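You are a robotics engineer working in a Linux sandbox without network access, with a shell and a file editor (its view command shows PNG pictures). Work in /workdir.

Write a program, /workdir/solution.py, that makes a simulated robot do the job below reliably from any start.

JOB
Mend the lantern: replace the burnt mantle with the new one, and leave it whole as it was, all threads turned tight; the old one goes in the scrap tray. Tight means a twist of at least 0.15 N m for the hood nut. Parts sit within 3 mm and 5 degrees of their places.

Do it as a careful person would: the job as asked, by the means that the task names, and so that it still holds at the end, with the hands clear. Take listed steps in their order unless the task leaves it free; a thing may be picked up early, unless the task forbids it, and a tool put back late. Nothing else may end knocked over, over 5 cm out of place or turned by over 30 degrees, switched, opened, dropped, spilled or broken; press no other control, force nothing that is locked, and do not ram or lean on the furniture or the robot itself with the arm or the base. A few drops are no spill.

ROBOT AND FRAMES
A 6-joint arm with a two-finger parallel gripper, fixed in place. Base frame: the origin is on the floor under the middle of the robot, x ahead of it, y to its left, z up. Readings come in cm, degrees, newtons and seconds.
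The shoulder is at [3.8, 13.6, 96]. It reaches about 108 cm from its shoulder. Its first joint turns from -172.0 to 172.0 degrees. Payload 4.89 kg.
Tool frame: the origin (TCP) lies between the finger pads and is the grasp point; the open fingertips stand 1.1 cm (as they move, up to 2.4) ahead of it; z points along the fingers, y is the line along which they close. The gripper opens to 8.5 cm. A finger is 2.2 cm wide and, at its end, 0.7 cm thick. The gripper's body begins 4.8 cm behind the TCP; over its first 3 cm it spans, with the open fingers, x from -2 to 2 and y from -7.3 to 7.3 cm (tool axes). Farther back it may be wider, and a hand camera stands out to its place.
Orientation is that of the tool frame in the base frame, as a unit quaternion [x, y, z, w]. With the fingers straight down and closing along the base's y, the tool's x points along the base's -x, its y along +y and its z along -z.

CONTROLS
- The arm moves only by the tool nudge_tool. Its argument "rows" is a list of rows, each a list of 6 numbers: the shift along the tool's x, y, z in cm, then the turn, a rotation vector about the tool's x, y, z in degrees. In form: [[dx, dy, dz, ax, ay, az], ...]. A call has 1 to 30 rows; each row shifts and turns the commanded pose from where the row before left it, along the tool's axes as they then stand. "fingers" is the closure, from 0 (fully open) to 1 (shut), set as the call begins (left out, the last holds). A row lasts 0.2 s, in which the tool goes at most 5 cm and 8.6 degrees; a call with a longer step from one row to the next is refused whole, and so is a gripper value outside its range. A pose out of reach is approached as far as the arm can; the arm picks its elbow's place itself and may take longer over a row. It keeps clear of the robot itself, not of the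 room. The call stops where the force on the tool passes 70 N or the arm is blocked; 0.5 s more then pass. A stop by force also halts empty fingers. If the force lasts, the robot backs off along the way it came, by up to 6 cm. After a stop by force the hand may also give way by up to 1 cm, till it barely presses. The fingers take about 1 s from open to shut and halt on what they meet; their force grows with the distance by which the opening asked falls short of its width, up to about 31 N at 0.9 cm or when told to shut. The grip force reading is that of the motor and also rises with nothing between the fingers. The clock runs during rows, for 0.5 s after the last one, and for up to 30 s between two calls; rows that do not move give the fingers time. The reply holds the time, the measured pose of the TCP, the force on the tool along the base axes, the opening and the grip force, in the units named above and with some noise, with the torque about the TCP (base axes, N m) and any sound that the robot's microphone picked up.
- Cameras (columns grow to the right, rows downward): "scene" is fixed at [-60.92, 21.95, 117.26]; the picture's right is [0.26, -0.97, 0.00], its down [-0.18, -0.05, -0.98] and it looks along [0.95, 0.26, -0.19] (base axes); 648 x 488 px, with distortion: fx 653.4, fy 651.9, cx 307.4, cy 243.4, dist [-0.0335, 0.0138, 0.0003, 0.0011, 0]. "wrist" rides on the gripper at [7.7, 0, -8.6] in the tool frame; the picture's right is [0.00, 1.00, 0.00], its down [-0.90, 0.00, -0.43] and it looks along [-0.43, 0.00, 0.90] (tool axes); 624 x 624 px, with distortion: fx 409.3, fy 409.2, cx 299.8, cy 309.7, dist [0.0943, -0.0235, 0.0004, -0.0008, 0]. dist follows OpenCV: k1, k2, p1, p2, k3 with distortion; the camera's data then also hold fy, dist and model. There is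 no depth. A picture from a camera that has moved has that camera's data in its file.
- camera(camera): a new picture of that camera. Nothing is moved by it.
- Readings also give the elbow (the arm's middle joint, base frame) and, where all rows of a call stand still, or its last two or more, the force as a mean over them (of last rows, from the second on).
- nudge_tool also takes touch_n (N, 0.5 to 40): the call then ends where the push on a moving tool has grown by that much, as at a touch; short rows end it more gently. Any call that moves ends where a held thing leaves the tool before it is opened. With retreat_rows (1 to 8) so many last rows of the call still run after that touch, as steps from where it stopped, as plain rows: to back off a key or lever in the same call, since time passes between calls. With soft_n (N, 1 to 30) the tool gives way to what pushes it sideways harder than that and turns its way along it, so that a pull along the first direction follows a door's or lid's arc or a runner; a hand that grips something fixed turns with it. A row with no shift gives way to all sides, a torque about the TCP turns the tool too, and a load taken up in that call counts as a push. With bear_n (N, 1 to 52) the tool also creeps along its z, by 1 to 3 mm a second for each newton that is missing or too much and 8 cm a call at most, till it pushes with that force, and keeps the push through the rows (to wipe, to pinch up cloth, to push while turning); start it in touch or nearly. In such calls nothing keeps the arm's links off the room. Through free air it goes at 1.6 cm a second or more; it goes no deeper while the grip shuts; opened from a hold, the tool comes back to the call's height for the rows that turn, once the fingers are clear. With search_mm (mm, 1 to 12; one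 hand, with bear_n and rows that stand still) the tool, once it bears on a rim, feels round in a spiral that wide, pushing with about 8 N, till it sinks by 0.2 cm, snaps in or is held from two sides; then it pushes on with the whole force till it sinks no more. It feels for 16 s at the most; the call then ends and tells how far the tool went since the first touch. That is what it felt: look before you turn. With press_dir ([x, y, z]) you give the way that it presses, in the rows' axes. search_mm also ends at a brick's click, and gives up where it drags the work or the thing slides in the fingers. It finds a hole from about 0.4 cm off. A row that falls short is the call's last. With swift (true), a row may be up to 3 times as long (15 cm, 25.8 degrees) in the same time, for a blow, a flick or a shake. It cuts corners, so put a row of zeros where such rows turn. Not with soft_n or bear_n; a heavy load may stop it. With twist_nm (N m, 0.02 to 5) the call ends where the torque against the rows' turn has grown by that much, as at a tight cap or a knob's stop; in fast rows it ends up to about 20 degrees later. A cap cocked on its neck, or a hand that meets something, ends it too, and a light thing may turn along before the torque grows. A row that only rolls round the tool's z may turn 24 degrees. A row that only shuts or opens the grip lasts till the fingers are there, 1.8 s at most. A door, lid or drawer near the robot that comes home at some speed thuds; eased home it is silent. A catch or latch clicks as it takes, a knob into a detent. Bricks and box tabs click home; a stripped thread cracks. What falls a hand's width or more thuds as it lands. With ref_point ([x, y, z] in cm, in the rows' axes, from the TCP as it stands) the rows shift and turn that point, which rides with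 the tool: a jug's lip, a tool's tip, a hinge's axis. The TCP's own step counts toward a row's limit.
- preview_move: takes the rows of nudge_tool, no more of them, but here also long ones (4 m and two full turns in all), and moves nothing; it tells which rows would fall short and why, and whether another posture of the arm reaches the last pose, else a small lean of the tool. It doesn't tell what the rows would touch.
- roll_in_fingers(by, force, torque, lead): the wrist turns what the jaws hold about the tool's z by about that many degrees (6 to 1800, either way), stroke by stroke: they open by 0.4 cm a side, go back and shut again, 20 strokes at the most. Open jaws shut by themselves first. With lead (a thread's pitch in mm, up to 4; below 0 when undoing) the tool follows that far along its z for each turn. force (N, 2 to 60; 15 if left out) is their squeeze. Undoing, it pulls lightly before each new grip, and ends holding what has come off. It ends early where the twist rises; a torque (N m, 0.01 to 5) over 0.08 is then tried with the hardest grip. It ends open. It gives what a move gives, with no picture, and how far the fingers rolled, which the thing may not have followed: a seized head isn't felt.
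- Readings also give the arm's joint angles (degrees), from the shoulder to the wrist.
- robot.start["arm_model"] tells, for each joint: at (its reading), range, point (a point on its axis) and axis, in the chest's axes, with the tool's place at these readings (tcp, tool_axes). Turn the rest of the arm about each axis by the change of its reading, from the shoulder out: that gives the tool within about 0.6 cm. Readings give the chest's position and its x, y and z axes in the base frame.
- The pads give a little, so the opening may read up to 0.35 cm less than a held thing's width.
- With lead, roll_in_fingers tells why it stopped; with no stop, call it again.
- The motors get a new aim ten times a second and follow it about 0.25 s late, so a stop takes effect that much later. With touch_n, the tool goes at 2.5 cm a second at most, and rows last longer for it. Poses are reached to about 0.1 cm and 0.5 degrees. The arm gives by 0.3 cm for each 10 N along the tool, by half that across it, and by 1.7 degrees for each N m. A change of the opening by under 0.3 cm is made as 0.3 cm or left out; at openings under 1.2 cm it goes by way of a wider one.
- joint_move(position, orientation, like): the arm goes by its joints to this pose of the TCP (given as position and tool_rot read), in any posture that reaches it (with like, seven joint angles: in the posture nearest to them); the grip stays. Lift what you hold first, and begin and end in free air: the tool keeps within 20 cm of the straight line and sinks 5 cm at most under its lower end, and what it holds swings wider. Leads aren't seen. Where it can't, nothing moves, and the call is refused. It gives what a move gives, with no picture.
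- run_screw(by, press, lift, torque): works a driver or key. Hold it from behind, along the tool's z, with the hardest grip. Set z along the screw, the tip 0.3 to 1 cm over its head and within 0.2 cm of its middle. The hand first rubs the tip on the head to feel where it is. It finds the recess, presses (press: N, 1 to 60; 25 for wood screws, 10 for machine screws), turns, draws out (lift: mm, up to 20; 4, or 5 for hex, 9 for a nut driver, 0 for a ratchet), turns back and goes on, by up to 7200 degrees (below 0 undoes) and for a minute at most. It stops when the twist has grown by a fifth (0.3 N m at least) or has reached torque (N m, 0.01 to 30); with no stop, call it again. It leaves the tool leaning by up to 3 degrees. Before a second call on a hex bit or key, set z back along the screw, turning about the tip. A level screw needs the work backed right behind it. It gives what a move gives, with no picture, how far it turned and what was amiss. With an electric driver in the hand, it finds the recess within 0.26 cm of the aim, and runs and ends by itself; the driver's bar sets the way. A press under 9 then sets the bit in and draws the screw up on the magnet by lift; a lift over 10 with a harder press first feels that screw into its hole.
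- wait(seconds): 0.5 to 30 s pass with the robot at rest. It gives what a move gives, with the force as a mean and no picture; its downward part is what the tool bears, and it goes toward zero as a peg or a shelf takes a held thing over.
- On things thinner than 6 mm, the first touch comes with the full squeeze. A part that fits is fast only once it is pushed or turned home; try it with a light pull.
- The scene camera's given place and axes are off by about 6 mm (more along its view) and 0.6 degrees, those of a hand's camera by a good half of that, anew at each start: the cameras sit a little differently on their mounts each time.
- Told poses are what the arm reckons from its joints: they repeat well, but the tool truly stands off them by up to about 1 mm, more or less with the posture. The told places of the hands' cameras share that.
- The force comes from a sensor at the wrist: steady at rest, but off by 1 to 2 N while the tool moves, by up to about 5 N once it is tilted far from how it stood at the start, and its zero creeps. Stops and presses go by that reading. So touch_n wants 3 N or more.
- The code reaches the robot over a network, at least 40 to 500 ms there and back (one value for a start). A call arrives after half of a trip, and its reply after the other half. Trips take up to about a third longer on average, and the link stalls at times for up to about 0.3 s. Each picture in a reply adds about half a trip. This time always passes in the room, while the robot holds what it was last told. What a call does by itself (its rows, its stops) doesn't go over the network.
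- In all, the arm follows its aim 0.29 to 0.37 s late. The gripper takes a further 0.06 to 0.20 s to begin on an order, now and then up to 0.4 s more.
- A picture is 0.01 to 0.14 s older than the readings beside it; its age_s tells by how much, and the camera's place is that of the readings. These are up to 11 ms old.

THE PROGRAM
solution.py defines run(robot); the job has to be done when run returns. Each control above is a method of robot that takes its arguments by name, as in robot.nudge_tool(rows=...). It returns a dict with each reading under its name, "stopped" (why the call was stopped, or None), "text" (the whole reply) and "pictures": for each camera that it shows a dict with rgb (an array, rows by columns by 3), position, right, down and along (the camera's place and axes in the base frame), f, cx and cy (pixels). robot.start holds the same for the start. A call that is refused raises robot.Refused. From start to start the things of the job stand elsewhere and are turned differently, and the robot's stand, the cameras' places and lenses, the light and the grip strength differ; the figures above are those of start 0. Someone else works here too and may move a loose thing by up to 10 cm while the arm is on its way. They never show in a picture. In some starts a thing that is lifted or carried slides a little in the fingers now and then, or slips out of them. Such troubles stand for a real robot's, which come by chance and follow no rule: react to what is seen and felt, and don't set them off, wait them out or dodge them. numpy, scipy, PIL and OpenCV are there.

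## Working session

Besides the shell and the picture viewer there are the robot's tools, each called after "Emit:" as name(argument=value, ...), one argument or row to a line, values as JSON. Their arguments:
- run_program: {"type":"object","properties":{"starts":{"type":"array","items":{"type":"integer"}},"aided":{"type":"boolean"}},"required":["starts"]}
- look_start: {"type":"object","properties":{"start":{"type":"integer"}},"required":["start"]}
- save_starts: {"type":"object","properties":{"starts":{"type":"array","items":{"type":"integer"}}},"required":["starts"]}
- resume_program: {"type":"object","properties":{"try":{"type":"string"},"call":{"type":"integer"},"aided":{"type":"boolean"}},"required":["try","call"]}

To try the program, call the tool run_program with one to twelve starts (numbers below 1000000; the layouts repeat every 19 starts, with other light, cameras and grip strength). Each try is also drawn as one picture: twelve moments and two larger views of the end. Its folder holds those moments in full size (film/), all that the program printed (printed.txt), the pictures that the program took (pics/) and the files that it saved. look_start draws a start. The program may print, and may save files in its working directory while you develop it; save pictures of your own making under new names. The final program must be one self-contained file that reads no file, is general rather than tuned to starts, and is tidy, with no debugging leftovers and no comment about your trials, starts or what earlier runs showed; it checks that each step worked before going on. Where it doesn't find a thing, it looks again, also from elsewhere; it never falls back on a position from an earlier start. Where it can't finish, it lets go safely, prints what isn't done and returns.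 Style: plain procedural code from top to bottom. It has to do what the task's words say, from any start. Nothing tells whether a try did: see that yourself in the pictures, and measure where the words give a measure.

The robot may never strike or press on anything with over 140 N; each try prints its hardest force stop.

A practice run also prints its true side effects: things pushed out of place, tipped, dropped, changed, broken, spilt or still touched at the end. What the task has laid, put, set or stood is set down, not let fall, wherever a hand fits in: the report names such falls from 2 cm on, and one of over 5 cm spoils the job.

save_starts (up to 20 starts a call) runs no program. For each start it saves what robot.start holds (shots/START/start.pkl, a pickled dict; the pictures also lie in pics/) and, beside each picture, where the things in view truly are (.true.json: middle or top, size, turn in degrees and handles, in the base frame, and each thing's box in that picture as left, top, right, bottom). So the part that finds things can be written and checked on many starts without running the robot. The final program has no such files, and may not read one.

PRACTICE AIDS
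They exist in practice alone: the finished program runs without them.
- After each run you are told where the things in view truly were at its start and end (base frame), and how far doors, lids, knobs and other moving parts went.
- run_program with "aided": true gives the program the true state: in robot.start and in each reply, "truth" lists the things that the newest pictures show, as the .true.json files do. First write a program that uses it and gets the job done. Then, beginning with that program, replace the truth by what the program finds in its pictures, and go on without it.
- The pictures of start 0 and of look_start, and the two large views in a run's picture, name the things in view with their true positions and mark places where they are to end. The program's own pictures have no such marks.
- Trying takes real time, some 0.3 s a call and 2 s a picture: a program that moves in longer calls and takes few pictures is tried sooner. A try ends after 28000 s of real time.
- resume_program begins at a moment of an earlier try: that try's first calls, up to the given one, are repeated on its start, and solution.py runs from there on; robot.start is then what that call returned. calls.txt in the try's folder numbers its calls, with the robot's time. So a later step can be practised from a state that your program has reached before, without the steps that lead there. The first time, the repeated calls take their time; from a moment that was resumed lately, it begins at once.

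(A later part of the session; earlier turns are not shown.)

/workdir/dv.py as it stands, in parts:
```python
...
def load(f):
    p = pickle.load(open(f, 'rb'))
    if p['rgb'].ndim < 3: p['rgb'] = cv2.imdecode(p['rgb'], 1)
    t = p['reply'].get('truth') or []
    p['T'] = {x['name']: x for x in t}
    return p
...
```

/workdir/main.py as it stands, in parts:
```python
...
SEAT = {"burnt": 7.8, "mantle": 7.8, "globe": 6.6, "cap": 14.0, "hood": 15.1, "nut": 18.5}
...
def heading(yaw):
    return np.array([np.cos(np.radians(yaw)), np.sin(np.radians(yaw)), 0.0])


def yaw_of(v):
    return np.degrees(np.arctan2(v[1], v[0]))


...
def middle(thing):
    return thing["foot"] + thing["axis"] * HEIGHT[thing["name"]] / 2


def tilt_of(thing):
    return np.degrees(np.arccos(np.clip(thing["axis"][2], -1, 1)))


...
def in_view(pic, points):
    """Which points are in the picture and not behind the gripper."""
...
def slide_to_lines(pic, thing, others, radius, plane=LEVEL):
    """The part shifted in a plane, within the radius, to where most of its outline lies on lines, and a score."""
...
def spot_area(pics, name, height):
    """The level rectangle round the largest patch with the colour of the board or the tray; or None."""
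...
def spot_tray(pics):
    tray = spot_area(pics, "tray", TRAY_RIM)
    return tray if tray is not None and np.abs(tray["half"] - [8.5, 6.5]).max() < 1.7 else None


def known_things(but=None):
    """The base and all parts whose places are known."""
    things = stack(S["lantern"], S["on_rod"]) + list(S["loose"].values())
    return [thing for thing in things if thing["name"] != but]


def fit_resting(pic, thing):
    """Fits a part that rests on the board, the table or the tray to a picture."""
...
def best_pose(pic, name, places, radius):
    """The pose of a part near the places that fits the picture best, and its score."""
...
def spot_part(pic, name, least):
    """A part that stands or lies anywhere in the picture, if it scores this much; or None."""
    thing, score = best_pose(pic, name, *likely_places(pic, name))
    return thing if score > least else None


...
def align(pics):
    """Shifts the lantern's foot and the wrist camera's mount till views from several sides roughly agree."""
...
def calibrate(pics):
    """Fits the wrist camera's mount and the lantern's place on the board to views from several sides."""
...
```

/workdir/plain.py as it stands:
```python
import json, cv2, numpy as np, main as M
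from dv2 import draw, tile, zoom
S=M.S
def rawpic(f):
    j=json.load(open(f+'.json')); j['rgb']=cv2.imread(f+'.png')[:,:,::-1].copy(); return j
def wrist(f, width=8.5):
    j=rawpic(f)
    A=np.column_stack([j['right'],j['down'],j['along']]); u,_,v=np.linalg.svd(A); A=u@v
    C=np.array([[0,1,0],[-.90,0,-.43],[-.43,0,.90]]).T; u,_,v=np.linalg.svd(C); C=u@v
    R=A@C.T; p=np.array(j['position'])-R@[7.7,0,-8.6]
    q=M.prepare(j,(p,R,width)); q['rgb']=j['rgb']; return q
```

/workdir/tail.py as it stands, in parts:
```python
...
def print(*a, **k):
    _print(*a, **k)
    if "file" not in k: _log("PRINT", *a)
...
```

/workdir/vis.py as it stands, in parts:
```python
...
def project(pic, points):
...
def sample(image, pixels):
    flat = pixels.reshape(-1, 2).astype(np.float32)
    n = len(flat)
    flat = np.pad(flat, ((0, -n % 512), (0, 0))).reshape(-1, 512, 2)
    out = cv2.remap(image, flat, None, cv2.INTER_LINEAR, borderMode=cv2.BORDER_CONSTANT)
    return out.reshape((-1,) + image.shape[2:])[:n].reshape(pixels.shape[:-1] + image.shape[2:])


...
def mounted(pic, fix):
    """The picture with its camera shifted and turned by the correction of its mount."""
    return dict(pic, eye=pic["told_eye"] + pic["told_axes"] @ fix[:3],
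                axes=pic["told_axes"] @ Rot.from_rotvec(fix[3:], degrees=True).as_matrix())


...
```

Emit:
run_program(
  starts=[300,301,302,303,304,305,306,307,308,309],
)

```text
start 300: the program ran to its end; ended at 801 s after 353 calls; force stops 0; side effects: none; picture: runs/039_start300/film.png
truly, at the start (base frame, cm): new mantle middle [34.5, 61.9, 75.8], turned -171.0 degrees; glass globe middle [48.0, 63.5, 84.1], turned 0.0 degrees; heat cap middle [48.0, 63.5, 88.6], turned 0.0 degrees; lantern hood middle [48.0, 63.5, 90.3], turned 0.0 degrees; hood nut middle [48.0, 63.5, 92.8], turned 0.0 degrees; burnt mantle middle [48.0, 63.5, 83.6], turned 0.0 degrees; scrap top [70.0, 58.5, 73.9], turned 0.0 degrees
truly, at the end (base frame, cm): new mantle middle [34.5, 61.9, 75.8], turned -171.0 degrees; glass globe middle [48.0, 63.5, 84.1], turned 0.0 degrees; heat cap middle [48.0, 63.5, 88.6], turned 0.0 degrees; lantern hood middle [48.0, 63.5, 90.3], turned 0.0 degrees; hood nut middle [29.6, 94.9, 73.1], turned 117.0 degrees; burnt mantle middle [48.0, 63.5, 83.6], turned 0.0 degrees; lantern base middle [48.0, 63.5, 83.3], turned 0.0 degrees; mending board middle [48.0, 63.5, 72.7], turned 0.0 degrees
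207 s: starting over with the hood nut: it slipped out of the fingers.
279 s: starting over with the hood nut: the fingers didn't shut on it.
329 s: starting over with the hood nut: it isn't where it was.
380 s: starting over with the hood nut: it isn't where it was.
432 s: starting over with the hood nut: it isn't where it was.
483 s: starting over with the hood nut: it isn't where it was.
534 s: starting over with the hood nut: it isn't where it was.
585 s: starting over with the hood nut: it isn't where it was.
637 s: starting over with the hood nut: it isn't where it was.
687 s: starting over with the hood nut: it isn't where it was.
740 s: starting over with the hood nut: it isn't where it was.
792 s: starting over with the hood nut: it isn't where it was.
Stopped: the hood nut didn't get to the board. Not done: the hood nut to the board, the hood to the board, the heat cap to the board, the globe to the board, the burnt mantle to the tray, the new mantle to the rod, the globe to the rod, the heat cap to the rod, the hood to the rod, the hood nut to the rod.

start 301: the program ran to its end; ended at 733 s after 381 calls; force stops 0; side effects: none; picture: runs/039_start301/film.png
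truly, at the start (base frame, cm): new mantle middle [19.6, 67.7, 75.8], turned -175.0 degrees; glass globe middle [43.0, 63.5, 84.1], turned 0.0 degrees; heat cap middle [43.0, 63.5, 88.6], turned 0.0 degrees; lantern hood middle [43.0, 63.5, 90.3], turned 0.0 degrees; hood nut middle [43.0, 63.5, 92.8], turned 0.0 degrees; burnt mantle middle [43.0, 63.5, 83.6], turned 0.0 degrees; scrap top [65.0, 58.5, 73.9], turned 0.0 degrees
truly, at the end (base frame, cm): new mantle middle [43.1, 63.5, 83.6], turned -175.0 degrees; glass globe middle [43.0, 63.5, 84.1], turned 0.0 degrees; heat cap middle [43.0, 63.5, 88.6], turned -9.0 degrees; lantern hood middle [43.0, 63.5, 90.3], turned 0.0 degrees; hood nut middle [43.0, 63.5, 92.8], turned 100.0 degrees; burnt mantle middle [64.8, 58.3, 76.2], turned 0.0 degrees; scrap top [65.0, 58.5, 73.9], turned 0.0 degrees; lantern base middle [43.0, 63.5, 83.3], turned 0.0 degrees; mending board middle [43.0, 63.5, 72.7], turned 0.0 degrees; scrap tray middle [65.0, 58.5, 75.0], turned 0.0 degrees
217 s: the hood nut is on the board.
251 s: the hood is on the board.
285 s: the heat cap is on the board.
323 s: the globe is on the board.
371 s: the burnt mantle is in the tray.
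415 s: the new mantle is on the rod.
463 s: the globe is on the rod.
481 s: starting over with the heat cap: it slipped out of the fingers.
560 s: the heat cap is on the rod.
594 s: the hood is on the rod.
The nut is tight with 0.30 N m, +0.01 cm from its first height.
732 s: the hood nut is on the rod.
The lantern is mended.

start 302: the program ran to its end; ended at 746 s after 371 calls; force stops 0; side effects: none; picture: runs/039_start302/film.png
truly, at the start (base frame, cm): new mantle middle [15.1, 65.4, 75.8], turned -147.0 degrees; glass globe middle [43.0, 73.5, 84.1], turned 0.0 degrees; heat cap middle [43.0, 73.5, 88.6], turned 0.0 degrees; lantern hood middle [43.0, 73.5, 90.3], turned 0.0 degrees; hood nut middle [43.0, 73.5, 92.8], turned 0.0 degrees; burnt mantle middle [43.0, 73.5, 83.6], turned 0.0 degrees; scrap top [65.0, 68.5, 73.9], turned 0.0 degrees
truly, at the end (base frame, cm): new mantle middle [43.0, 73.6, 83.6], turned -148.0 degrees; glass globe middle [43.0, 73.7, 84.1], turned 0.0 degrees; heat cap middle [43.0, 73.7, 88.6], turned -6.0 degrees; lantern hood middle [43.1, 73.6, 90.3], turned 0.0 degrees; hood nut middle [43.0, 73.6, 92.8], turned 105.0 degrees; burnt mantle middle [65.0, 68.1, 76.2], turned 0.0 degrees; scrap top [65.0, 68.5, 73.9], turned 0.0 degrees; lantern base middle [43.0, 73.6, 83.3], turned -1.0 degrees; mending board middle [43.0, 73.5, 72.7], turned 0.0 degrees; scrap tray middle [65.0, 68.5, 75.0], turned 0.0 degrees
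215 s: the hood nut is on the board.
250 s: the hood is on the board.
287 s: the heat cap is on the board.
329 s: the globe is on the board.
378 s: the burnt mantle is in the tray.
430 s: the new mantle is on the rod.
438 s: starting over with the globe: it isn't where it was.
523 s: the globe is on the rod.
562 s: the heat cap is on the rod.
600 s: the hood is on the rod.
The nut is tight with 0.30 N m, +0.00 cm from its first height.
744 s: the hood nut is on the rod.
The lantern is mended.

start 303: the program ran to its end; ended at 706 s after 347 calls; force stops 0; side effects: none; picture: runs/039_start303/film.png
truly, at the start (base frame, cm): new mantle middle [7.8, 71.4, 75.8], turned -87.0 degrees; glass globe middle [28.0, 68.5, 84.1], turned 0.0 degrees; lantern hood middle [28.0, 68.5, 90.3], turned 0.0 degrees; hood nut middle [28.0, 68.5, 92.8], turned 0.0 degrees; burnt mantle middle [28.0, 68.5, 83.6], turned 0.0 degrees; scrap top [50.0, 63.5, 73.9], turned 0.0 degrees
truly, at the end (base frame, cm): new mantle middle [28.1, 68.6, 83.6], turned -87.0 degrees; glass globe middle [28.0, 68.5, 84.1], turned -1.0 degrees; lantern hood middle [28.0, 68.5, 90.3], turned -1.0 degrees; hood nut middle [28.0, 68.5, 92.8], turned 118.0 degrees; burnt mantle middle [50.0, 63.3, 76.2], turned 0.0 degrees; scrap top [50.0, 63.5, 73.9], turned 0.0 degrees; lantern base middle [28.0, 68.5, 83.3], turned 0.0 degrees; mending board middle [28.0, 68.5, 72.7], turned 0.0 degrees; scrap tray middle [50.0, 63.5, 75.0], turned 0.0 degrees
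218 s: the hood nut is on the board.
254 s: the hood is on the board.
289 s: the heat cap is on the board.
328 s: the globe is on the board.
377 s: the burnt mantle is in the tray.
425 s: the new mantle is on the rod.
475 s: the globe is on the rod.
519 s: the heat cap is on the rod.
558 s: the hood is on the rod.
The nut is tight with 0.28 N m, +0.03 cm from its first height.
704 s: the hood nut is on the rod.
The lantern is mended.

start 304: the program ran to its end; ended at 774 s after 395 calls; force stops 0; side effects: none; picture: runs/039_start304/film.png
truly, at the start (base frame, cm): new mantle middle [34.4, 69.2, 75.8], turned -99.0 degrees; glass globe middle [48.0, 68.5, 84.1], turned 0.0 degrees; heat cap middle [48.0, 68.5, 88.6], turned 0.0 degrees; lantern hood middle [48.0, 68.5, 90.3], turned 0.0 degrees; hood nut middle [48.0, 68.5, 92.8], turned 0.0 degrees; burnt mantle middle [48.0, 68.5, 83.6], turned 0.0 degrees; scrap top [70.0, 63.5, 73.9], turned 0.0 degrees
truly, at the end (base frame, cm): new mantle middle [48.0, 68.5, 83.6], turned -99.0 degrees; glass globe middle [48.0, 68.5, 84.1], turned 0.0 degrees; heat cap middle [47.9, 68.5, 88.6], turned -11.0 degrees; lantern hood middle [48.0, 68.5, 90.3], turned 0.0 degrees; hood nut middle [48.0, 68.5, 92.8], turned -37.0 degrees; burnt mantle middle [69.7, 63.3, 76.2], turned 0.0 degrees; scrap top [70.0, 63.5, 73.9], turned 0.0 degrees; lantern base middle [48.0, 68.5, 83.3], turned 0.0 degrees; mending board middle [48.0, 68.5, 72.7], turned 0.0 degrees; scrap tray middle [70.0, 63.5, 75.0], turned 0.0 degrees
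226 s: the hood nut is on the board.
259 s: the hood is on the board.
297 s: the heat cap is on the board.
339 s: the globe is on the board.
386 s: the burnt mantle is in the tray.
437 s: the new mantle is on the rod.
443 s: starting over with the globe: it isn't where it was.
525 s: the globe is on the rod.
568 s: the heat cap is on the rod.
608 s: the hood is on the rod.
The nut is tight with 0.32 N m, -0.03 cm from its first height.
773 s: the hood nut is on the rod.
The lantern is mended.

start 305: the program ran to its end; ended at 1084 s after 544 calls; force stops 0; side effects: none; picture: runs/039_start305/film.png
truly, at the start (base frame, cm): new mantle middle [16.2, 77.5, 75.8], turned -122.0 degrees; glass globe middle [28.0, 73.5, 84.1], turned 0.0 degrees; lantern hood middle [28.0, 73.5, 90.3], turned 0.0 degrees; hood nut middle [28.0, 73.5, 92.8], turned 0.0 degrees; burnt mantle middle [28.0, 73.5, 83.6], turned 0.0 degrees; scrap top [50.0, 68.5, 73.9], turned 0.0 degrees; lantern base middle [28.0, 73.5, 83.3], turned 0.0 degrees; mending board middle [28.0, 73.5, 72.7], turned 0.0 degrees
truly, at the end (base frame, cm): new mantle middle [28.0, 73.5, 83.6], turned -122.0 degrees; glass globe middle [28.2, 73.5, 84.1], turned -1.0 degrees; lantern hood middle [28.1, 73.6, 90.3], turned -1.0 degrees; hood nut middle [28.1, 73.5, 92.8], turned -47.0 degrees; burnt mantle middle [50.3, 68.1, 76.2], turned 1.0 degrees; scrap top [50.0, 68.5, 73.9], turned 0.0 degrees; lantern base middle [28.1, 73.5, 83.3], turned 0.0 degrees; mending board middle [28.0, 73.5, 72.7], turned 0.0 degrees; scrap tray middle [50.0, 68.5, 75.0], turned 0.0 degrees
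212 s: the hood nut is on the board.
249 s: the hood is on the board.
282 s: the heat cap is on the board.
318 s: the globe is on the board.
368 s: the burnt mantle is in the tray.
425 s: the new mantle is on the rod.
472 s: the globe is on the rod.
512 s: the heat cap is on the rod.
549 s: the hood is on the rod.
568 s: starting over with the hood nut: it slipped out of the fingers.
616 s: starting over with the hood nut: it isn't where it was.
708 s: starting over with the hood nut: the fingers didn't shut on it.
761 s: starting over with the hood nut: the fingers met something on the way down.
813 s: starting over with the hood nut: the fingers met something on the way down.
The nut is tight with 0.28 N m, +0.01 cm from its first height.
1082 s: the hood nut is on the rod.
The lantern is mended.

start 306: the program ran to its end; ended at 886 s after 387 calls; force stops 0; side effects: none; picture: runs/039_start306/film.png
truly, at the start (base frame, cm): new mantle middle [17.3, 79.6, 75.8], turned 156.0 degrees; glass globe middle [38.0, 73.5, 84.1], turned 0.0 degrees; lantern hood middle [38.0, 73.5, 90.3], turned 0.0 degrees; hood nut middle [38.0, 73.5, 92.8], turned 0.0 degrees; burnt mantle middle [38.0, 73.5, 83.6], turned 0.0 degrees; scrap top [60.0, 68.5, 73.9], turned 0.0 degrees
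truly, at the end (base frame, cm): new mantle middle [38.0, 73.4, 83.6], turned 155.0 degrees; glass globe middle [37.9, 73.4, 84.1], turned -2.0 degrees; lantern hood middle [38.0, 73.4, 90.3], turned -7.0 degrees; hood nut middle [37.9, 73.4, 92.8], turned 108.0 degrees; burnt mantle middle [59.9, 68.3, 76.2], turned 0.0 degrees; scrap top [60.0, 68.5, 73.9], turned 0.0 degrees; lantern base middle [37.9, 73.4, 83.3], turned -1.0 degrees; mending board middle [38.0, 73.5, 72.7], turned 0.0 degrees; scrap tray middle [60.0, 68.5, 75.0], turned 0.0 degrees
248 s: the hood nut is on the board.
289 s: the hood is on the board.
331 s: the heat cap is on the board.
358 s: starting over with the globe: it slipped out of the fingers.
409 s: the globe is on the board.
462 s: the burnt mantle is in the tray.
516 s: the new mantle is on the rod.
575 s: the globe is on the rod.
630 s: the heat cap is on the rod.
640 s: starting over with the hood: it isn't where it was.
719 s: the hood is on the rod.
The nut is tight with 0.28 N m, -0.04 cm from its first height.
884 s: the hood nut is on the rod.
The lantern is mended.

start 307: the program ran to its end; ended at 667 s after 354 calls; force stops 0; side effects: none; picture: runs/039_start307/film.png
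truly, at the start (base frame, cm): new mantle middle [22.7, 68.8, 75.8], turned -89.0 degrees; glass globe middle [43.0, 78.5, 84.1], turned 0.0 degrees; heat cap middle [43.0, 78.5, 88.6], turned 0.0 degrees; lantern hood middle [43.0, 78.5, 90.3], turned 0.0 degrees; hood nut middle [43.0, 78.5, 92.8], turned 0.0 degrees; burnt mantle middle [43.0, 78.5, 83.6], turned 0.0 degrees; scrap top [65.0, 73.5, 73.9], turned 0.0 degrees
truly, at the end (base frame, cm): new mantle middle [43.0, 78.5, 83.6], turned -90.0 degrees; glass globe middle [42.9, 78.4, 84.1], turned 0.0 degrees; heat cap middle [42.9, 78.5, 88.6], turned -4.0 degrees; lantern hood middle [42.9, 78.4, 90.3], turned -1.0 degrees; hood nut middle [42.9, 78.4, 92.8], turned 104.0 degrees; burnt mantle middle [64.7, 73.0, 76.2], turned 0.0 degrees; scrap top [65.0, 73.5, 73.9], turned 0.0 degrees; lantern base middle [42.9, 78.4, 83.3], turned 0.0 degrees; mending board middle [43.0, 78.5, 72.7], turned 0.0 degrees; scrap tray middle [65.0, 73.5, 75.0], turned 0.0 degrees
207 s: the hood nut is on the board.
239 s: the hood is on the board.
274 s: the heat cap is on the board.
315 s: the globe is on the board.
361 s: the burnt mantle is in the tray.
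408 s: the new mantle is on the rod.
452 s: the globe is on the rod.
491 s: the heat cap is on the rod.
527 s: the hood is on the rod.
The nut is tight with 0.32 N m, +0.01 cm from its first height.
666 s: the hood nut is on the rod.
The lantern is mended.

start 308: the program ran to its end; ended at 722 s after 382 calls; force stops 0; side effects: none; picture: runs/039_start308/film.png
truly, at the start (base frame, cm): new mantle middle [27.4, 72.8, 75.8], turned 44.0 degrees; glass globe middle [48.0, 73.5, 84.1], turned 0.0 degrees; lantern hood middle [48.0, 73.5, 90.3], turned 0.0 degrees; hood nut middle [48.0, 73.5, 92.8], turned 0.0 degrees; burnt mantle middle [48.0, 73.5, 83.6], turned 0.0 degrees; scrap top [70.0, 68.5, 73.9], turned 0.0 degrees
truly, at the end (base frame, cm): new mantle middle [48.1, 73.6, 83.6], turned 42.0 degrees; glass globe middle [48.1, 73.6, 84.1], turned -3.0 degrees; lantern hood middle [48.1, 73.6, 90.3], turned -2.0 degrees; hood nut middle [48.0, 73.6, 92.8], turned 100.0 degrees; burnt mantle middle [69.8, 68.2, 76.2], turned -3.0 degrees; scrap top [70.0, 68.5, 73.9], turned 0.0 degrees; lantern base middle [48.0, 73.6, 83.3], turned -2.0 degrees; mending board middle [48.0, 73.5, 72.7], turned 0.0 degrees; scrap tray middle [70.0, 68.5, 75.0], turned 0.0 degrees
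214 s: the hood nut is on the board.
248 s: the hood is on the board.
283 s: the heat cap is on the board.
322 s: the globe is on the board.
369 s: the burnt mantle is in the tray.
419 s: the new mantle is on the rod.
425 s: starting over with the globe: it isn't where it was.
505 s: the globe is on the rod.
544 s: the heat cap is on the rod.
584 s: the hood is on the rod.
The nut is tight with 0.29 N m, -0.01 cm from its first height.
720 s: the hood nut is on the rod.
The lantern is mended.

start 309: the program ran to its end; ended at 683 s after 354 calls; force stops 0; side effects: none; picture: runs/039_start309/film.png
truly, at the start (base frame, cm): new mantle middle [25.4, 70.6, 75.8], turned -54.0 degrees; glass globe middle [43.0, 78.5, 84.1], turned 0.0 degrees; lantern hood middle [43.0, 78.5, 90.3], turned 0.0 degrees; hood nut middle [43.0, 78.5, 92.8], turned 0.0 degrees; burnt mantle middle [43.0, 78.5, 83.6], turned 0.0 degrees; scrap top [65.0, 73.5, 73.9], turned 0.0 degrees
truly, at the end (base frame, cm): new mantle middle [42.9, 78.5, 83.6], turned -55.0 degrees; glass globe middle [42.9, 78.5, 84.1], turned -2.0 degrees; lantern hood middle [43.0, 78.6, 90.3], turned -1.0 degrees; hood nut middle [43.0, 78.6, 92.8], turned 104.0 degrees; burnt mantle middle [65.2, 73.0, 76.2], turned -1.0 degrees; scrap top [65.0, 73.5, 73.9], turned 0.0 degrees; lantern base middle [43.0, 78.6, 83.3], turned -1.0 degrees; mending board middle [43.0, 78.5, 72.7], turned 0.0 degrees; scrap tray middle [65.0, 73.5, 75.0], turned 0.0 degrees
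210 s: the hood nut is on the board.
242 s: the hood is on the board.
278 s: the heat cap is on the board.
319 s: the globe is on the board.
366 s: the burnt mantle is in the tray.
414 s: the new mantle is on the rod.
462 s: the globe is on the rod.
502 s: the heat cap is on the rod.
541 s: the hood is on the rod.
The nut is tight with 0.29 N m, -0.02 cm from its first height.
681 s: the hood nut is on the rod.
The lantern is mended.
```

```bash
cd /workdir && cat t28.py && ls runs/039_start300 && ls runs/039_start300/pics | grep png | tr '\n' ' ' && sed -n 1,5p runs/039_start300/calls.txt | cut -c1-200
```

```text
import cv2,numpy as np,sys
from plain import *
run=sys.argv[1]
ims=[]
for n in sys.argv[2:]:
    j=rawpic(f'runs/{run}/pics/{n}_wrist'); im=j['rgb'].copy(); cv2.putText(im,n+' '+str(np.round(j['position'])),(5,25),0,0.8,(255,0,255),2); ims.append(cv2.resize(im,(420,420),interpolation=cv2.INTER_AREA))
tile(ims,3)
calls.txt
film
film.png
pics
printed.txt
solution.py
000_scene.png 000_wrist.png 004_scene.png 008_wrist.png 010_wrist.png 013_wrist.png 015_wrist.png 018_wrist.png 029_wrist.png 032_wrist.png 036_wrist.png 041_wrist.png 044_wrist.png 132_wrist.png 134_wrist.png 136_wrist.png 139_wrist.png 142_wrist.png 144_wrist.png 147_wrist.png 151_wrist.png 156_wrist.png 166_wrist.png 168_wrist.png 170_wrist.png 173_wrist.png 175_wrist.png 179_wrist.png 184_wrist.png 191_wrist.png 193_wrist.png 195_wrist.png 197_wrist.png 200_wrist.png 204_wrist.png 209_wrist.png 215_wrist.png 217_wrist.png 219_wrist.png 222_wrist.png 224_wrist.png 228_wrist.png 233_wrist.png 239_wrist.png 241_wrist.png 244_wrist.png 246_wrist.png 248_wrist.png 252_wrist.png 257_wrist.png 263_wrist.png 265_wrist.png 267_wrist.png 270_wrist.png 272_wrist.png 276_wrist.png 281_wrist.png 287_wrist.png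 289_wrist.png 291_wrist.png 293_wrist.png 296_wrist.png 300_wrist.png 304_wrist.png 311_wrist.png 313_wrist.png 315_wrist.png 317_wrist.png 319_wrist.png 323_wrist.png 328_wrist.png 334_wrist.png 336_wrist.png 338_wrist.png 340_wrist.png 343_wrist.png 347_wrist.png 351_wrist.png 357_wrist.png 360_wrist.png 362_wrist.png 364_wrist.png 366_wrist.png 370_wrist.png 375_wrist.png 381_wrist.png 383_wrist.png 385_wrist.png 387_wrist.png 389_wrist.png 394_wrist.png 398_wrist.png 1 1.0 s nudge_tool
2 2.0 s nudge_tool
3 3.0 s nudge_tool
4 3.2 s camera
5 5.9 s nudge_tool
```

View /workdir/runs/039_start300/film.png

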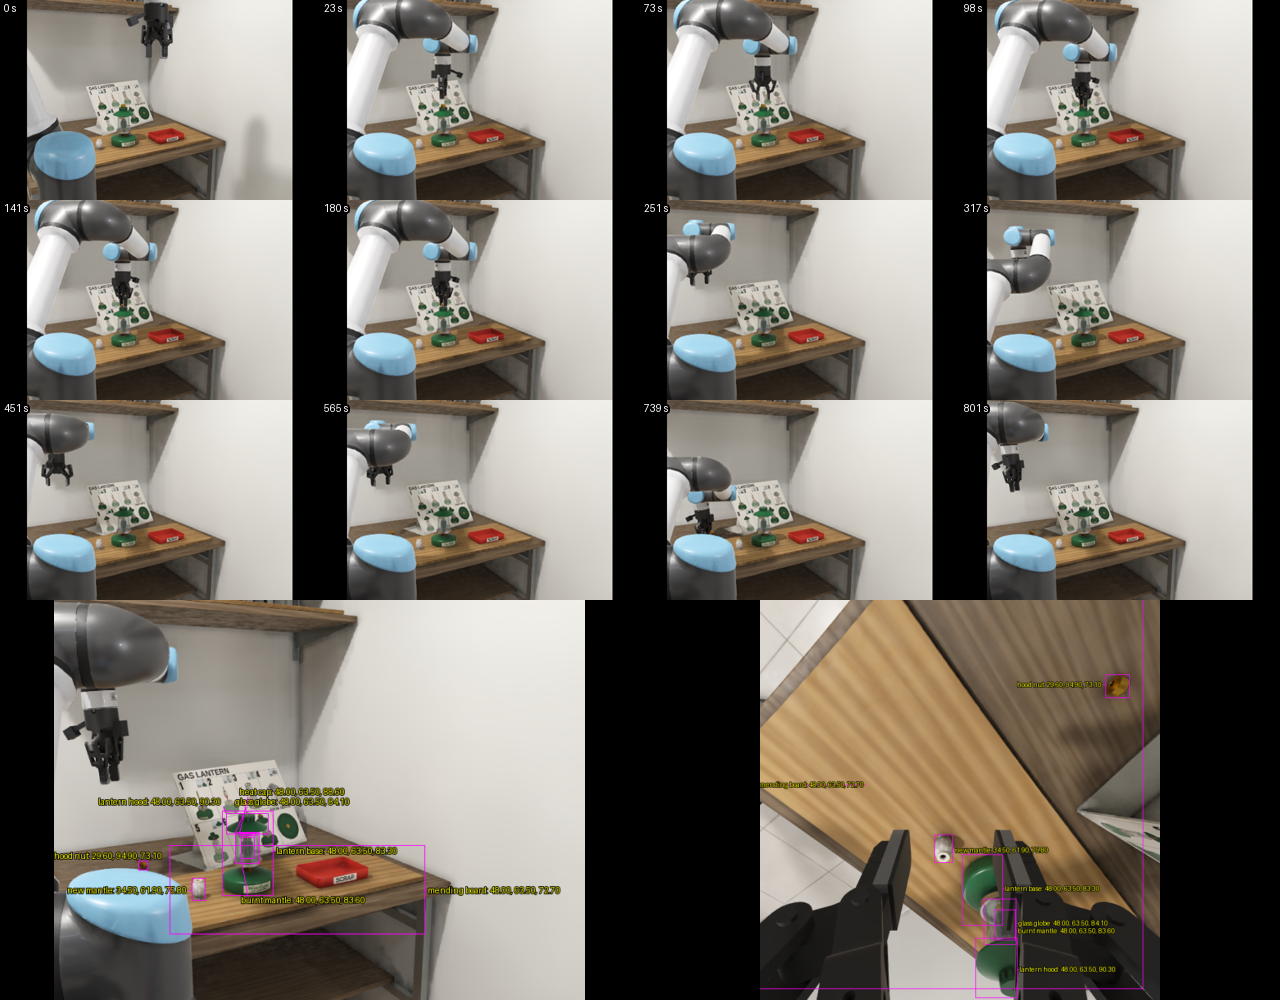

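```bash
cd /workdir && cat plain.py && python3 t28.py 039_start300 144 147 151 156 175 179 184 204 209
```

```text
import json, cv2, numpy as np, main as M
from dv2 import draw, tile, zoom
S=M.S
def rawpic(f):
    j=json.load(open(f+'.json')); j['rgb']=cv2.imread(f+'.png')[:,:,::-1].copy(); return j
def wrist(f, width=8.5):
    j=rawpic(f)
    A=np.column_stack([j['right'],j['down'],j['along']]); u,_,v=np.linalg.svd(A); A=u@v
    C=np.array([[0,1,0],[-.90,0,-.43],[-.43,0,.90]]).T; u,_,v=np.linalg.svd(C); C=u@v
    R=A@C.T; p=np.array(j['position'])-R@[7.7,0,-8.6]
    q=M.prepare(j,(p,R,width)); q['rgb']=j['rgb']; return q
```

View /workdir/pics/m.png

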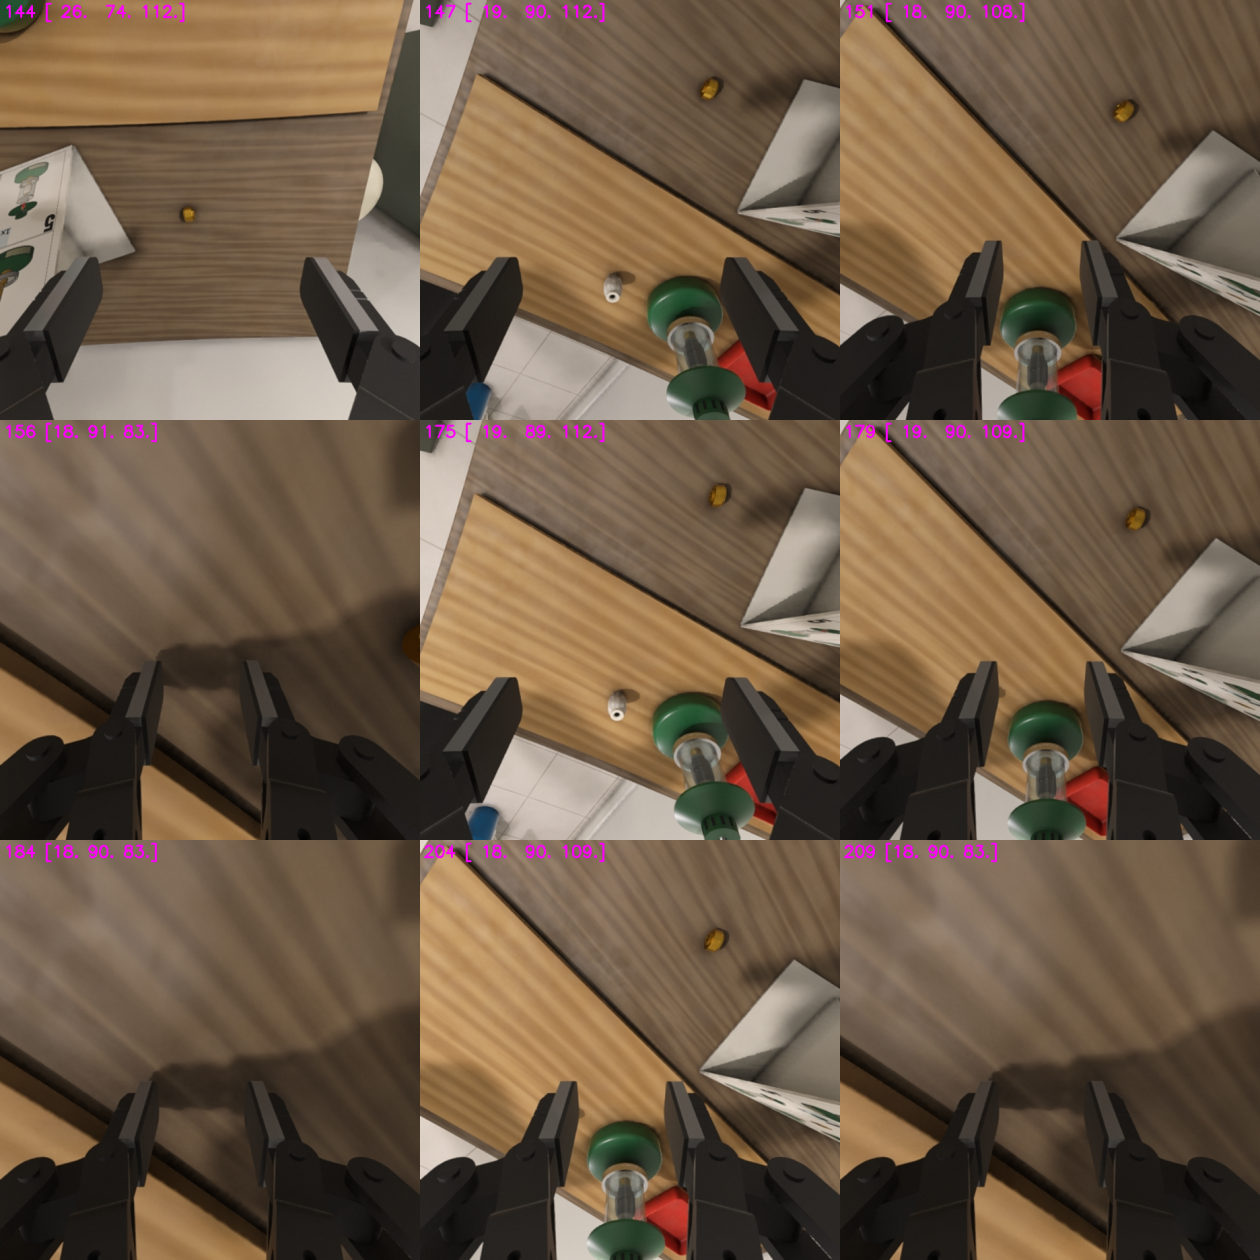

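```bash
cd /workdir && sed -n 144,160p runs/039_start300/calls.txt && cat > /tmp/x.py <<'EOF'

def run(robot):
    start = robot.start
    print({k: v for k, v in start.items() if k not in ("pictures", "arm_model", "truth")})
    print(list(start.keys()))
    print(start.get("arm_model"))
EOF
cat main.py /tmp/x.py > solution.py
```

```text
144 312.5 s nudge_tool
145 314.1 s nudge_tool
146 315.3 s nudge_tool
147 315.5 s camera
148 316.7 s nudge_tool
149 323.5 s nudge_tool
150 328.9 s nudge_tool
151 329.0 s camera
152 332.0 s nudge_tool
153 333.1 s nudge_tool
154 334.6 s nudge_tool
155 337.9 s nudge_tool
156 341.8 s nudge_tool
157 341.9 s camera
158 344.2 s nudge_tool
159 344.4 s camera
160 347.2 s nudge_tool
```

Emit:
resume_program(
  try="039_start300",
  call=148,
)

```text
start 300: the program ran to its end; ended at 317 s after 0 calls; force stops 0; side effects: none; picture: runs/040_start300/film.png
truly, at the start (base frame, cm): new mantle middle [34.5, 61.9, 75.8], turned -171.0 degrees; glass globe middle [48.0, 63.5, 84.1], turned 0.0 degrees; heat cap middle [48.0, 63.5, 88.6], turned 0.0 degrees; lantern hood middle [48.0, 63.5, 90.3], turned 0.0 degrees; hood nut middle [48.0, 63.5, 92.8], turned 0.0 degrees; burnt mantle middle [48.0, 63.5, 83.6], turned 0.0 degrees; scrap top [70.0, 58.5, 73.9], turned 0.0 degrees
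truly, at the end (base frame, cm): new mantle middle [34.5, 61.9, 75.8], turned -171.0 degrees; glass globe middle [48.0, 63.5, 84.1], turned 0.0 degrees; heat cap middle [48.0, 63.5, 88.6], turned 0.0 degrees; lantern hood middle [48.0, 63.5, 90.3], turned 0.0 degrees; hood nut middle [29.6, 94.9, 73.1], turned 117.0 degrees; burnt mantle middle [48.0, 63.5, 83.6], turned 0.0 degrees; scrap top [70.0, 58.5, 73.9], turned 0.0 degrees; lantern base middle [48.0, 63.5, 83.3], turned 0.0 degrees; mending board middle [48.0, 63.5, 72.7], turned 0.0 degrees; lantern leaflet middle [61.7, 98.3, 85.3], turned 18.0 degrees
{'stopped': None, 'text': "clock: 316.7\nposition: [24.52, 84.68, 100.87]\ntool_rot: [0.368, 0.929, -0.009, 0.029]\nwrist_force: [0.3, 0.0, -0.8]\nwrist_torque: [-0.02, 0.03, 0.01]\ngripper_width: 4.0\ngrasp_force: 0.0\njoint angles: [69.7, 68.5, 0.0, 1.1, 68.5, 93.2, 112.9]\nelbow: [19.1, 37.3, 111.57]\nout of reach, approached as far as the arm can: row 1 (row 1: joint 3 at its end (1 is at the shoulder); short by 3.6 cm and 0.0 degrees)\njoints allow a turn about the tool's z of: [60.0, -280.0]\nchest position: [-0.0, 0.01, 96.02]\nchest axes: [[1.0, 0.0, 0.0], [0.0, 1.0, 0.0], [0.0, 0.0, 1.0]]", 'clock': 316.7, 'position': [24.52, 84.68, 100.87], 'tool_rot': [0.368, 0.929, -0.009, 0.029], 'wrist_force': [0.3, 0.0, -0.8], 'wrist_torque': [-0.02, 0.03, 0.01], 'gripper_width': 4.0, 'grasp_force': 0.0, 'joint angles': [69.7, 68.5, 0.0, 1.1, 68.5, 93.2, 112.9], 'elbow': [19.1, 37.3, 111.57], 'out of reach, approached as far as the arm can': 'row 1 (row 1: joint 3 at its end (1 is at the shoulder); short by 3.6 cm and 0.0 degrees)', "joints allow a turn about the tool's z of": [60.0, -280.0], 'chest position': [-0.0, 0.01, 96.02], 'chest axes': [[1.0, 0.0, 0.0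], [0.0, 1.0, 0.0], [0.0, 0.0, 1.0]]}
['stopped', 'text', 'clock', 'position', 'tool_rot', 'wrist_force', 'wrist_torque', 'gripper_width', 'grasp_force', 'joint angles', 'elbow', 'out of reach, approached as far as the arm can', "joints allow a turn about the tool's z of", 'chest position', 'chest axes', 'pictures', 'arm_model']
{'at': [9.46, -17.4, 0.0, 97.76, 80.48, 90.04, 9.51], 'range': [[-170.0, 170.0], [-95.0, 112.0], [0.0, 0.0], [2.0, 164.0], [-66.0, 273.0], [-170.0, 170.0], [-175.0, 175.0]], 'point': [[6.0, 0.0, 0.0], [3.73, 13.61, 0.0], [3.73, 13.61, 0.0], [-6.65, -1.4, 40.55], [31.47, 4.95, 47.12], [29.38, 17.48, 47.12], [39.27, 19.12, 37.14]], 'axis': [[0.0, 0.0, 1.0], [-0.1643, 0.9864, 0.0], [0.0, 0.0, 0.0], [-0.1643, 0.9864, 0.0], [0.1643, -0.9864, 0.0], [-0.9864, -0.1643, -0.0021], [0.0022, -0.0004, -1.0]], 'slides': [False, False, False, False, False, False, False], 'tcp': [39.3, 19.11, 22.94], 'tool_axes': [[-1.0, 0.001, -0.0022], [0.001, 1.0, -0.0004], [0.0022, -0.0004, -1.0]]}
```

Emit:
save_starts(
  starts=[300],
)

```text
shots/300: start.pkl, pics/000_scene.true.json, pics/000_wrist.true.json
```

```bash
cd /workdir && cp main.py solution.py && awk '$4=="camera" && $2>560 && $2<900 {printf "%s(%d) ", $1, $2}' runs/039_start305/calls.txt; echo; ls runs/039_start305/pics | grep png | tr '\n' ' ' | sed 's/_wrist.png//g'
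```

```text
283(560) 295(579) 297(581) 299(584) 301(589) 305(601) 310(611) 313(615) 319(627) 321(631) 323(634) 325(639) 329(650) 334(660) 337(665) 350(691) 355(699) 358(703) 367(720) 369(723) 371(725) 373(730) 377(742) 382(756) 390(773) 392(775) 394(778) 396(783) 400(795) 405(808) 413(825) 415(828) 417(830) 419(835) 423(849) 428(859) 431(864) 442(887) 447(899) 
000_scene.png 000 004_scene.png 008 010 013 015 018 028 031 035 040 044 127 131 135 149 153 157 168 172 176 187 192 195 205 213 216 220 223 231 241 249 254 257 264 274 278 282 287 299 303 306 312 320 324 327 340 342 344 346 351 356 359 365 367 370 372 376 381 385 398 403 407 416 418 420 422 427 432 440 442 444 447 451 456 465 467 469 471 475 480 483 495 500 503 517 522 525 533 
```

```bash
cd /workdir && python3 t28.py 039_start305 351 356 359 376 385 403 407 427 432 451 456 480
```

```text
(no output)
```

View /workdir/pics/m.png

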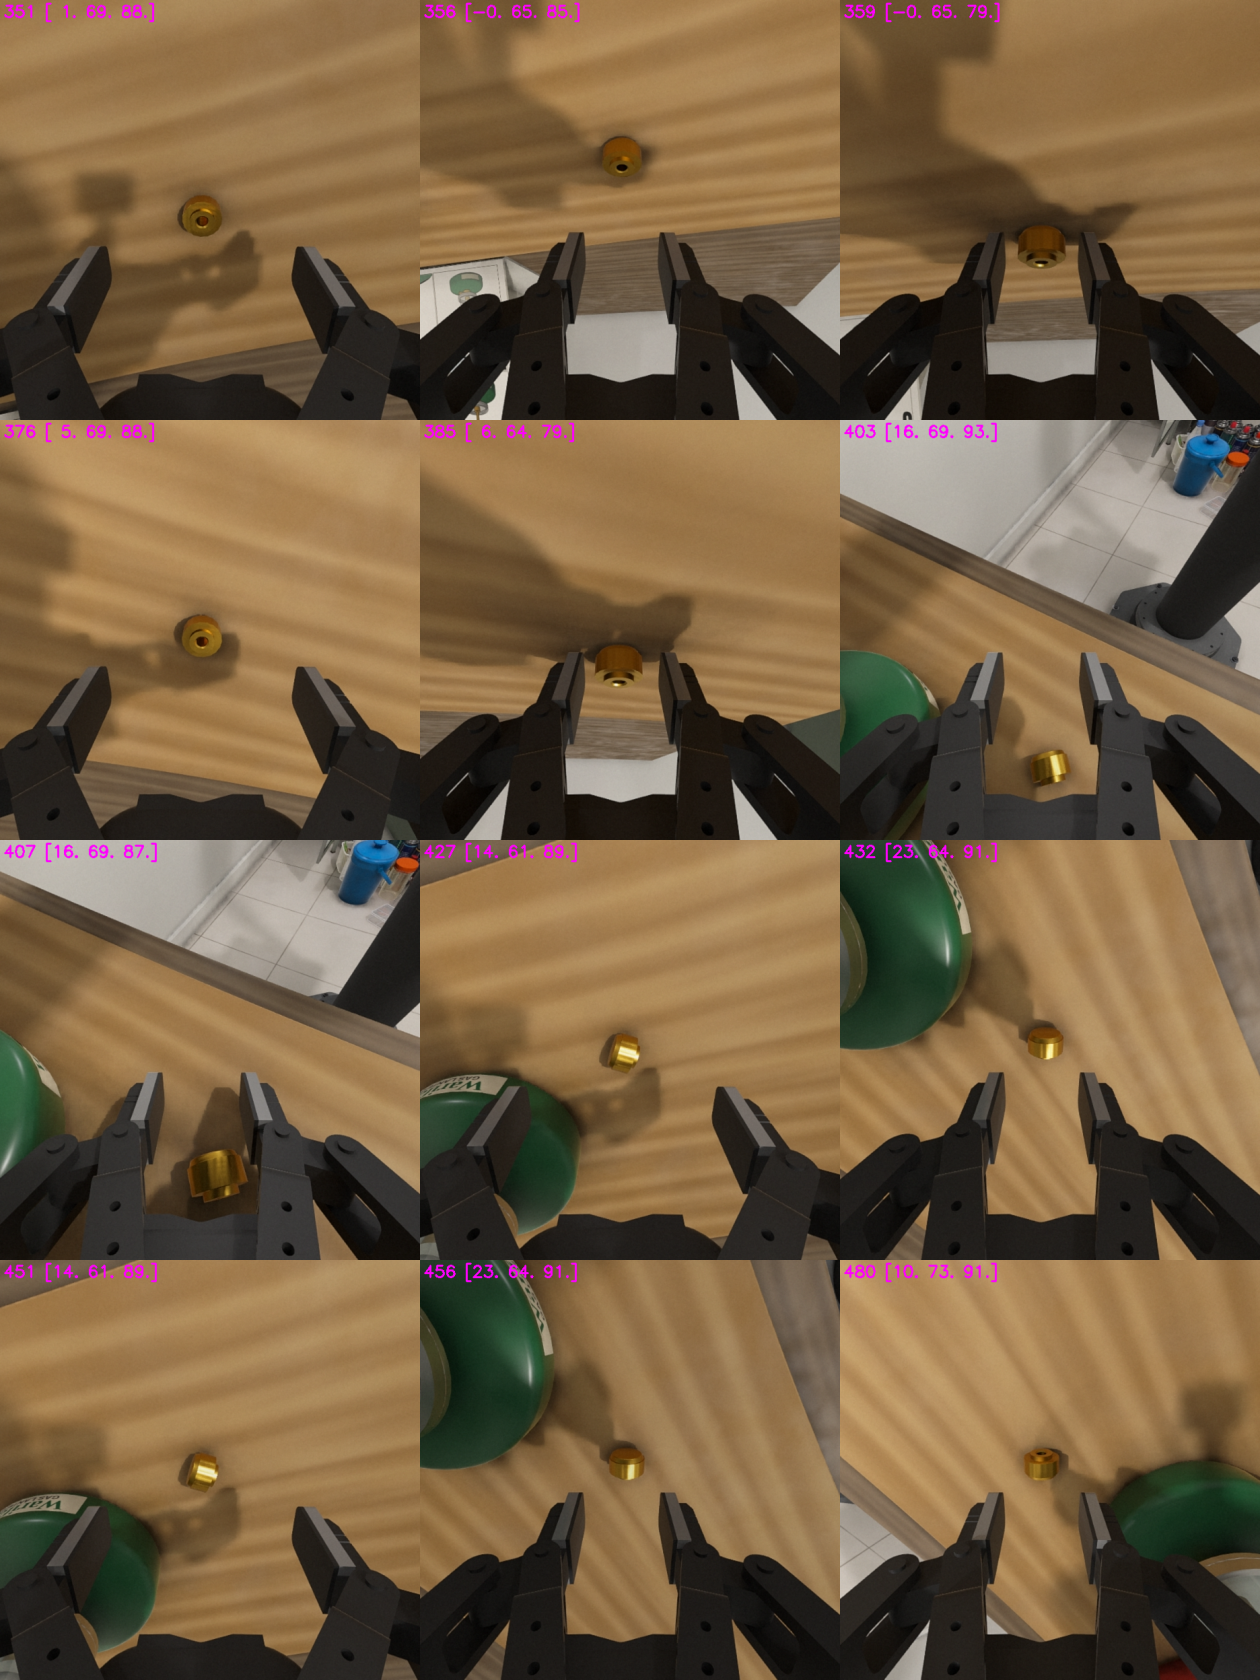

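```bash
cd /workdir && cat > off.py <<'EOF'
"""Offline state for an unaided run: calibration from its first pictures and the true lantern foot."""
import glob, pickle, numpy as np
from plain import *
def setup(run, foot, on_rod, start=None):
    fs=sorted(f[:-4] for f in glob.glob(f'runs/{run}/pics/*_wrist.png'))[1:6]
    pics=[wrist(f) for f in fs]
    S.update(fix=np.zeros(6),held=None,lantern=np.array(foot,float),tray=None,loose={},swing=0,blocked=[],shoulder=np.array([6,0,96.]),
             on_rod={n:M.SEAT[n] for n in ("burnt","globe","cap","hood","nut")})
    M.align(pics[1:]); M.calibrate(pics[1:])
    rise=(foot[2]-S['lantern'][2])*M.UP
    S["lantern"], S["fix"] = S["lantern"] + rise, S["fix"] + np.r_[rise @ pics[1]["told_axes"], 0, 0, 0]
    M.calibrate(pics[1:])
    pics=[M.mounted(p,S['fix']) for p in pics]
    ring = np.array([S["lantern"] + 11 * M.heading(yaw) for yaw in range(0, 360, 6)])
    S["wood"] = np.median(np.vstack([M.sample(p["colour"], M.project(p, ring[M.in_view(p, ring)])) for p in pics]), axis=0)
    S["board"], S["board_pics"] = M.spot_area(pics, "board", 0), pics
    S['tray']=M.spot_tray(pics)
    S['on_rod']={n:M.SEAT[n] for n in on_rod}
    S['yaw']=M.yaw_of(S['lantern']-S['shoulder'])
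    if start:
        st=pickle.load(open(f'shots/{start}/start.pkl','rb'))
        arm = {k: np.array(v, float) for k, v in st["arm_model"].items()}
        arm["chest"], arm["chest axes"] = np.array(st["chest position"]), np.array(st["chest axes"]).T
        S['arm']=arm
    return lambda n,w=8.5: M.mounted(wrist(f'runs/{run}/pics/{n}_wrist',w),S['fix'])
def show(th,sc): return f"{np.round(M.middle(th),2)} tilt {M.tilt_of(th):.0f} yaw {M.yaw_of(th['axis']):.0f} score {sc:.2f}"
EOF
cat > t33.py <<'EOF'
from off import *
P=setup('039_start305',[28,73.5,73.5],["mantle","globe","cap","hood"],300)
print(S['lantern'],S['fix'])
for a,b,rest in (('346','351',['356','359']),('372','376',['381','385']),('422','427',['432']),('447','451',['456']),('471','475',['480','483'])):
    th=M.spot_part(P(a),'nut',0.5)
    th,sc=M.best_pose(P(b),'nut',[M.middle(th)],1.5); print(b,show(th,sc))
    for n,r in zip(rest,(2.0,0.6)):
        pic=P(n,3.8)
        t,_=M.slide_to_lines(pic,th,M.known_things(but='nut'),r)
        th,sc=M.fit_resting(pic,t); print('  ',n,show(th,sc), 'tcp',np.round(pic['hand'][0],1))
EOF
OMP_NUM_THREADS=1 python3 t33.py
```

```text
[28.09 73.45 73.5 ] [ 0.12  0.27 -0.95 -0.17 -0.36  0.49]
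351 [ 3.15 76.49 74.3 ] tilt 180 yaw -0 score 1.09
   356 [ 3.11 76.45 74.3 ] tilt 180 yaw -0 score 0.96 tcp [ 2.8 75.4 82. ]
   359 [ 3.16 76.55 74.3 ] tilt 180 yaw -0 score 0.00 tcp [ 2.8 75.4 76.1]
376 [ 3.1  76.48 74.3 ] tilt 180 yaw -0 score 0.91
   381 [ 3.12 76.41 74.3 ] tilt 180 yaw -0 score 1.07 tcp [ 3.3 75.3 82. ]
   385 [ 3.16 76.4  74.3 ] tilt 180 yaw -0 score 1.03 tcp [ 3.3 75.3 76.1]
427 [16.57 68.6  74.02] tilt 92 yaw -34 score 0.84
   432 [16.26 68.43 74.02] tilt 92 yaw -34 score 0.89 tcp [16.6 68.6 82. ]
451 [16.58 68.6  74.09] tilt 93 yaw -34 score 0.82
   456 [16.31 68.41 74.09] tilt 93 yaw -35 score 0.89 tcp [16.7 68.6 82.1]
475 [16.52 68.27 74.69] tilt 90 yaw -35 score 0.81
   480 [16.5  68.35 74.69] tilt 90 yaw -34 score 0.74 tcp [16.6 68.3 82.1]
   483 [16.49 68.32 74.69] tilt 90 yaw -35 score 0.76 tcp [16.5 68.4 75.9]
```

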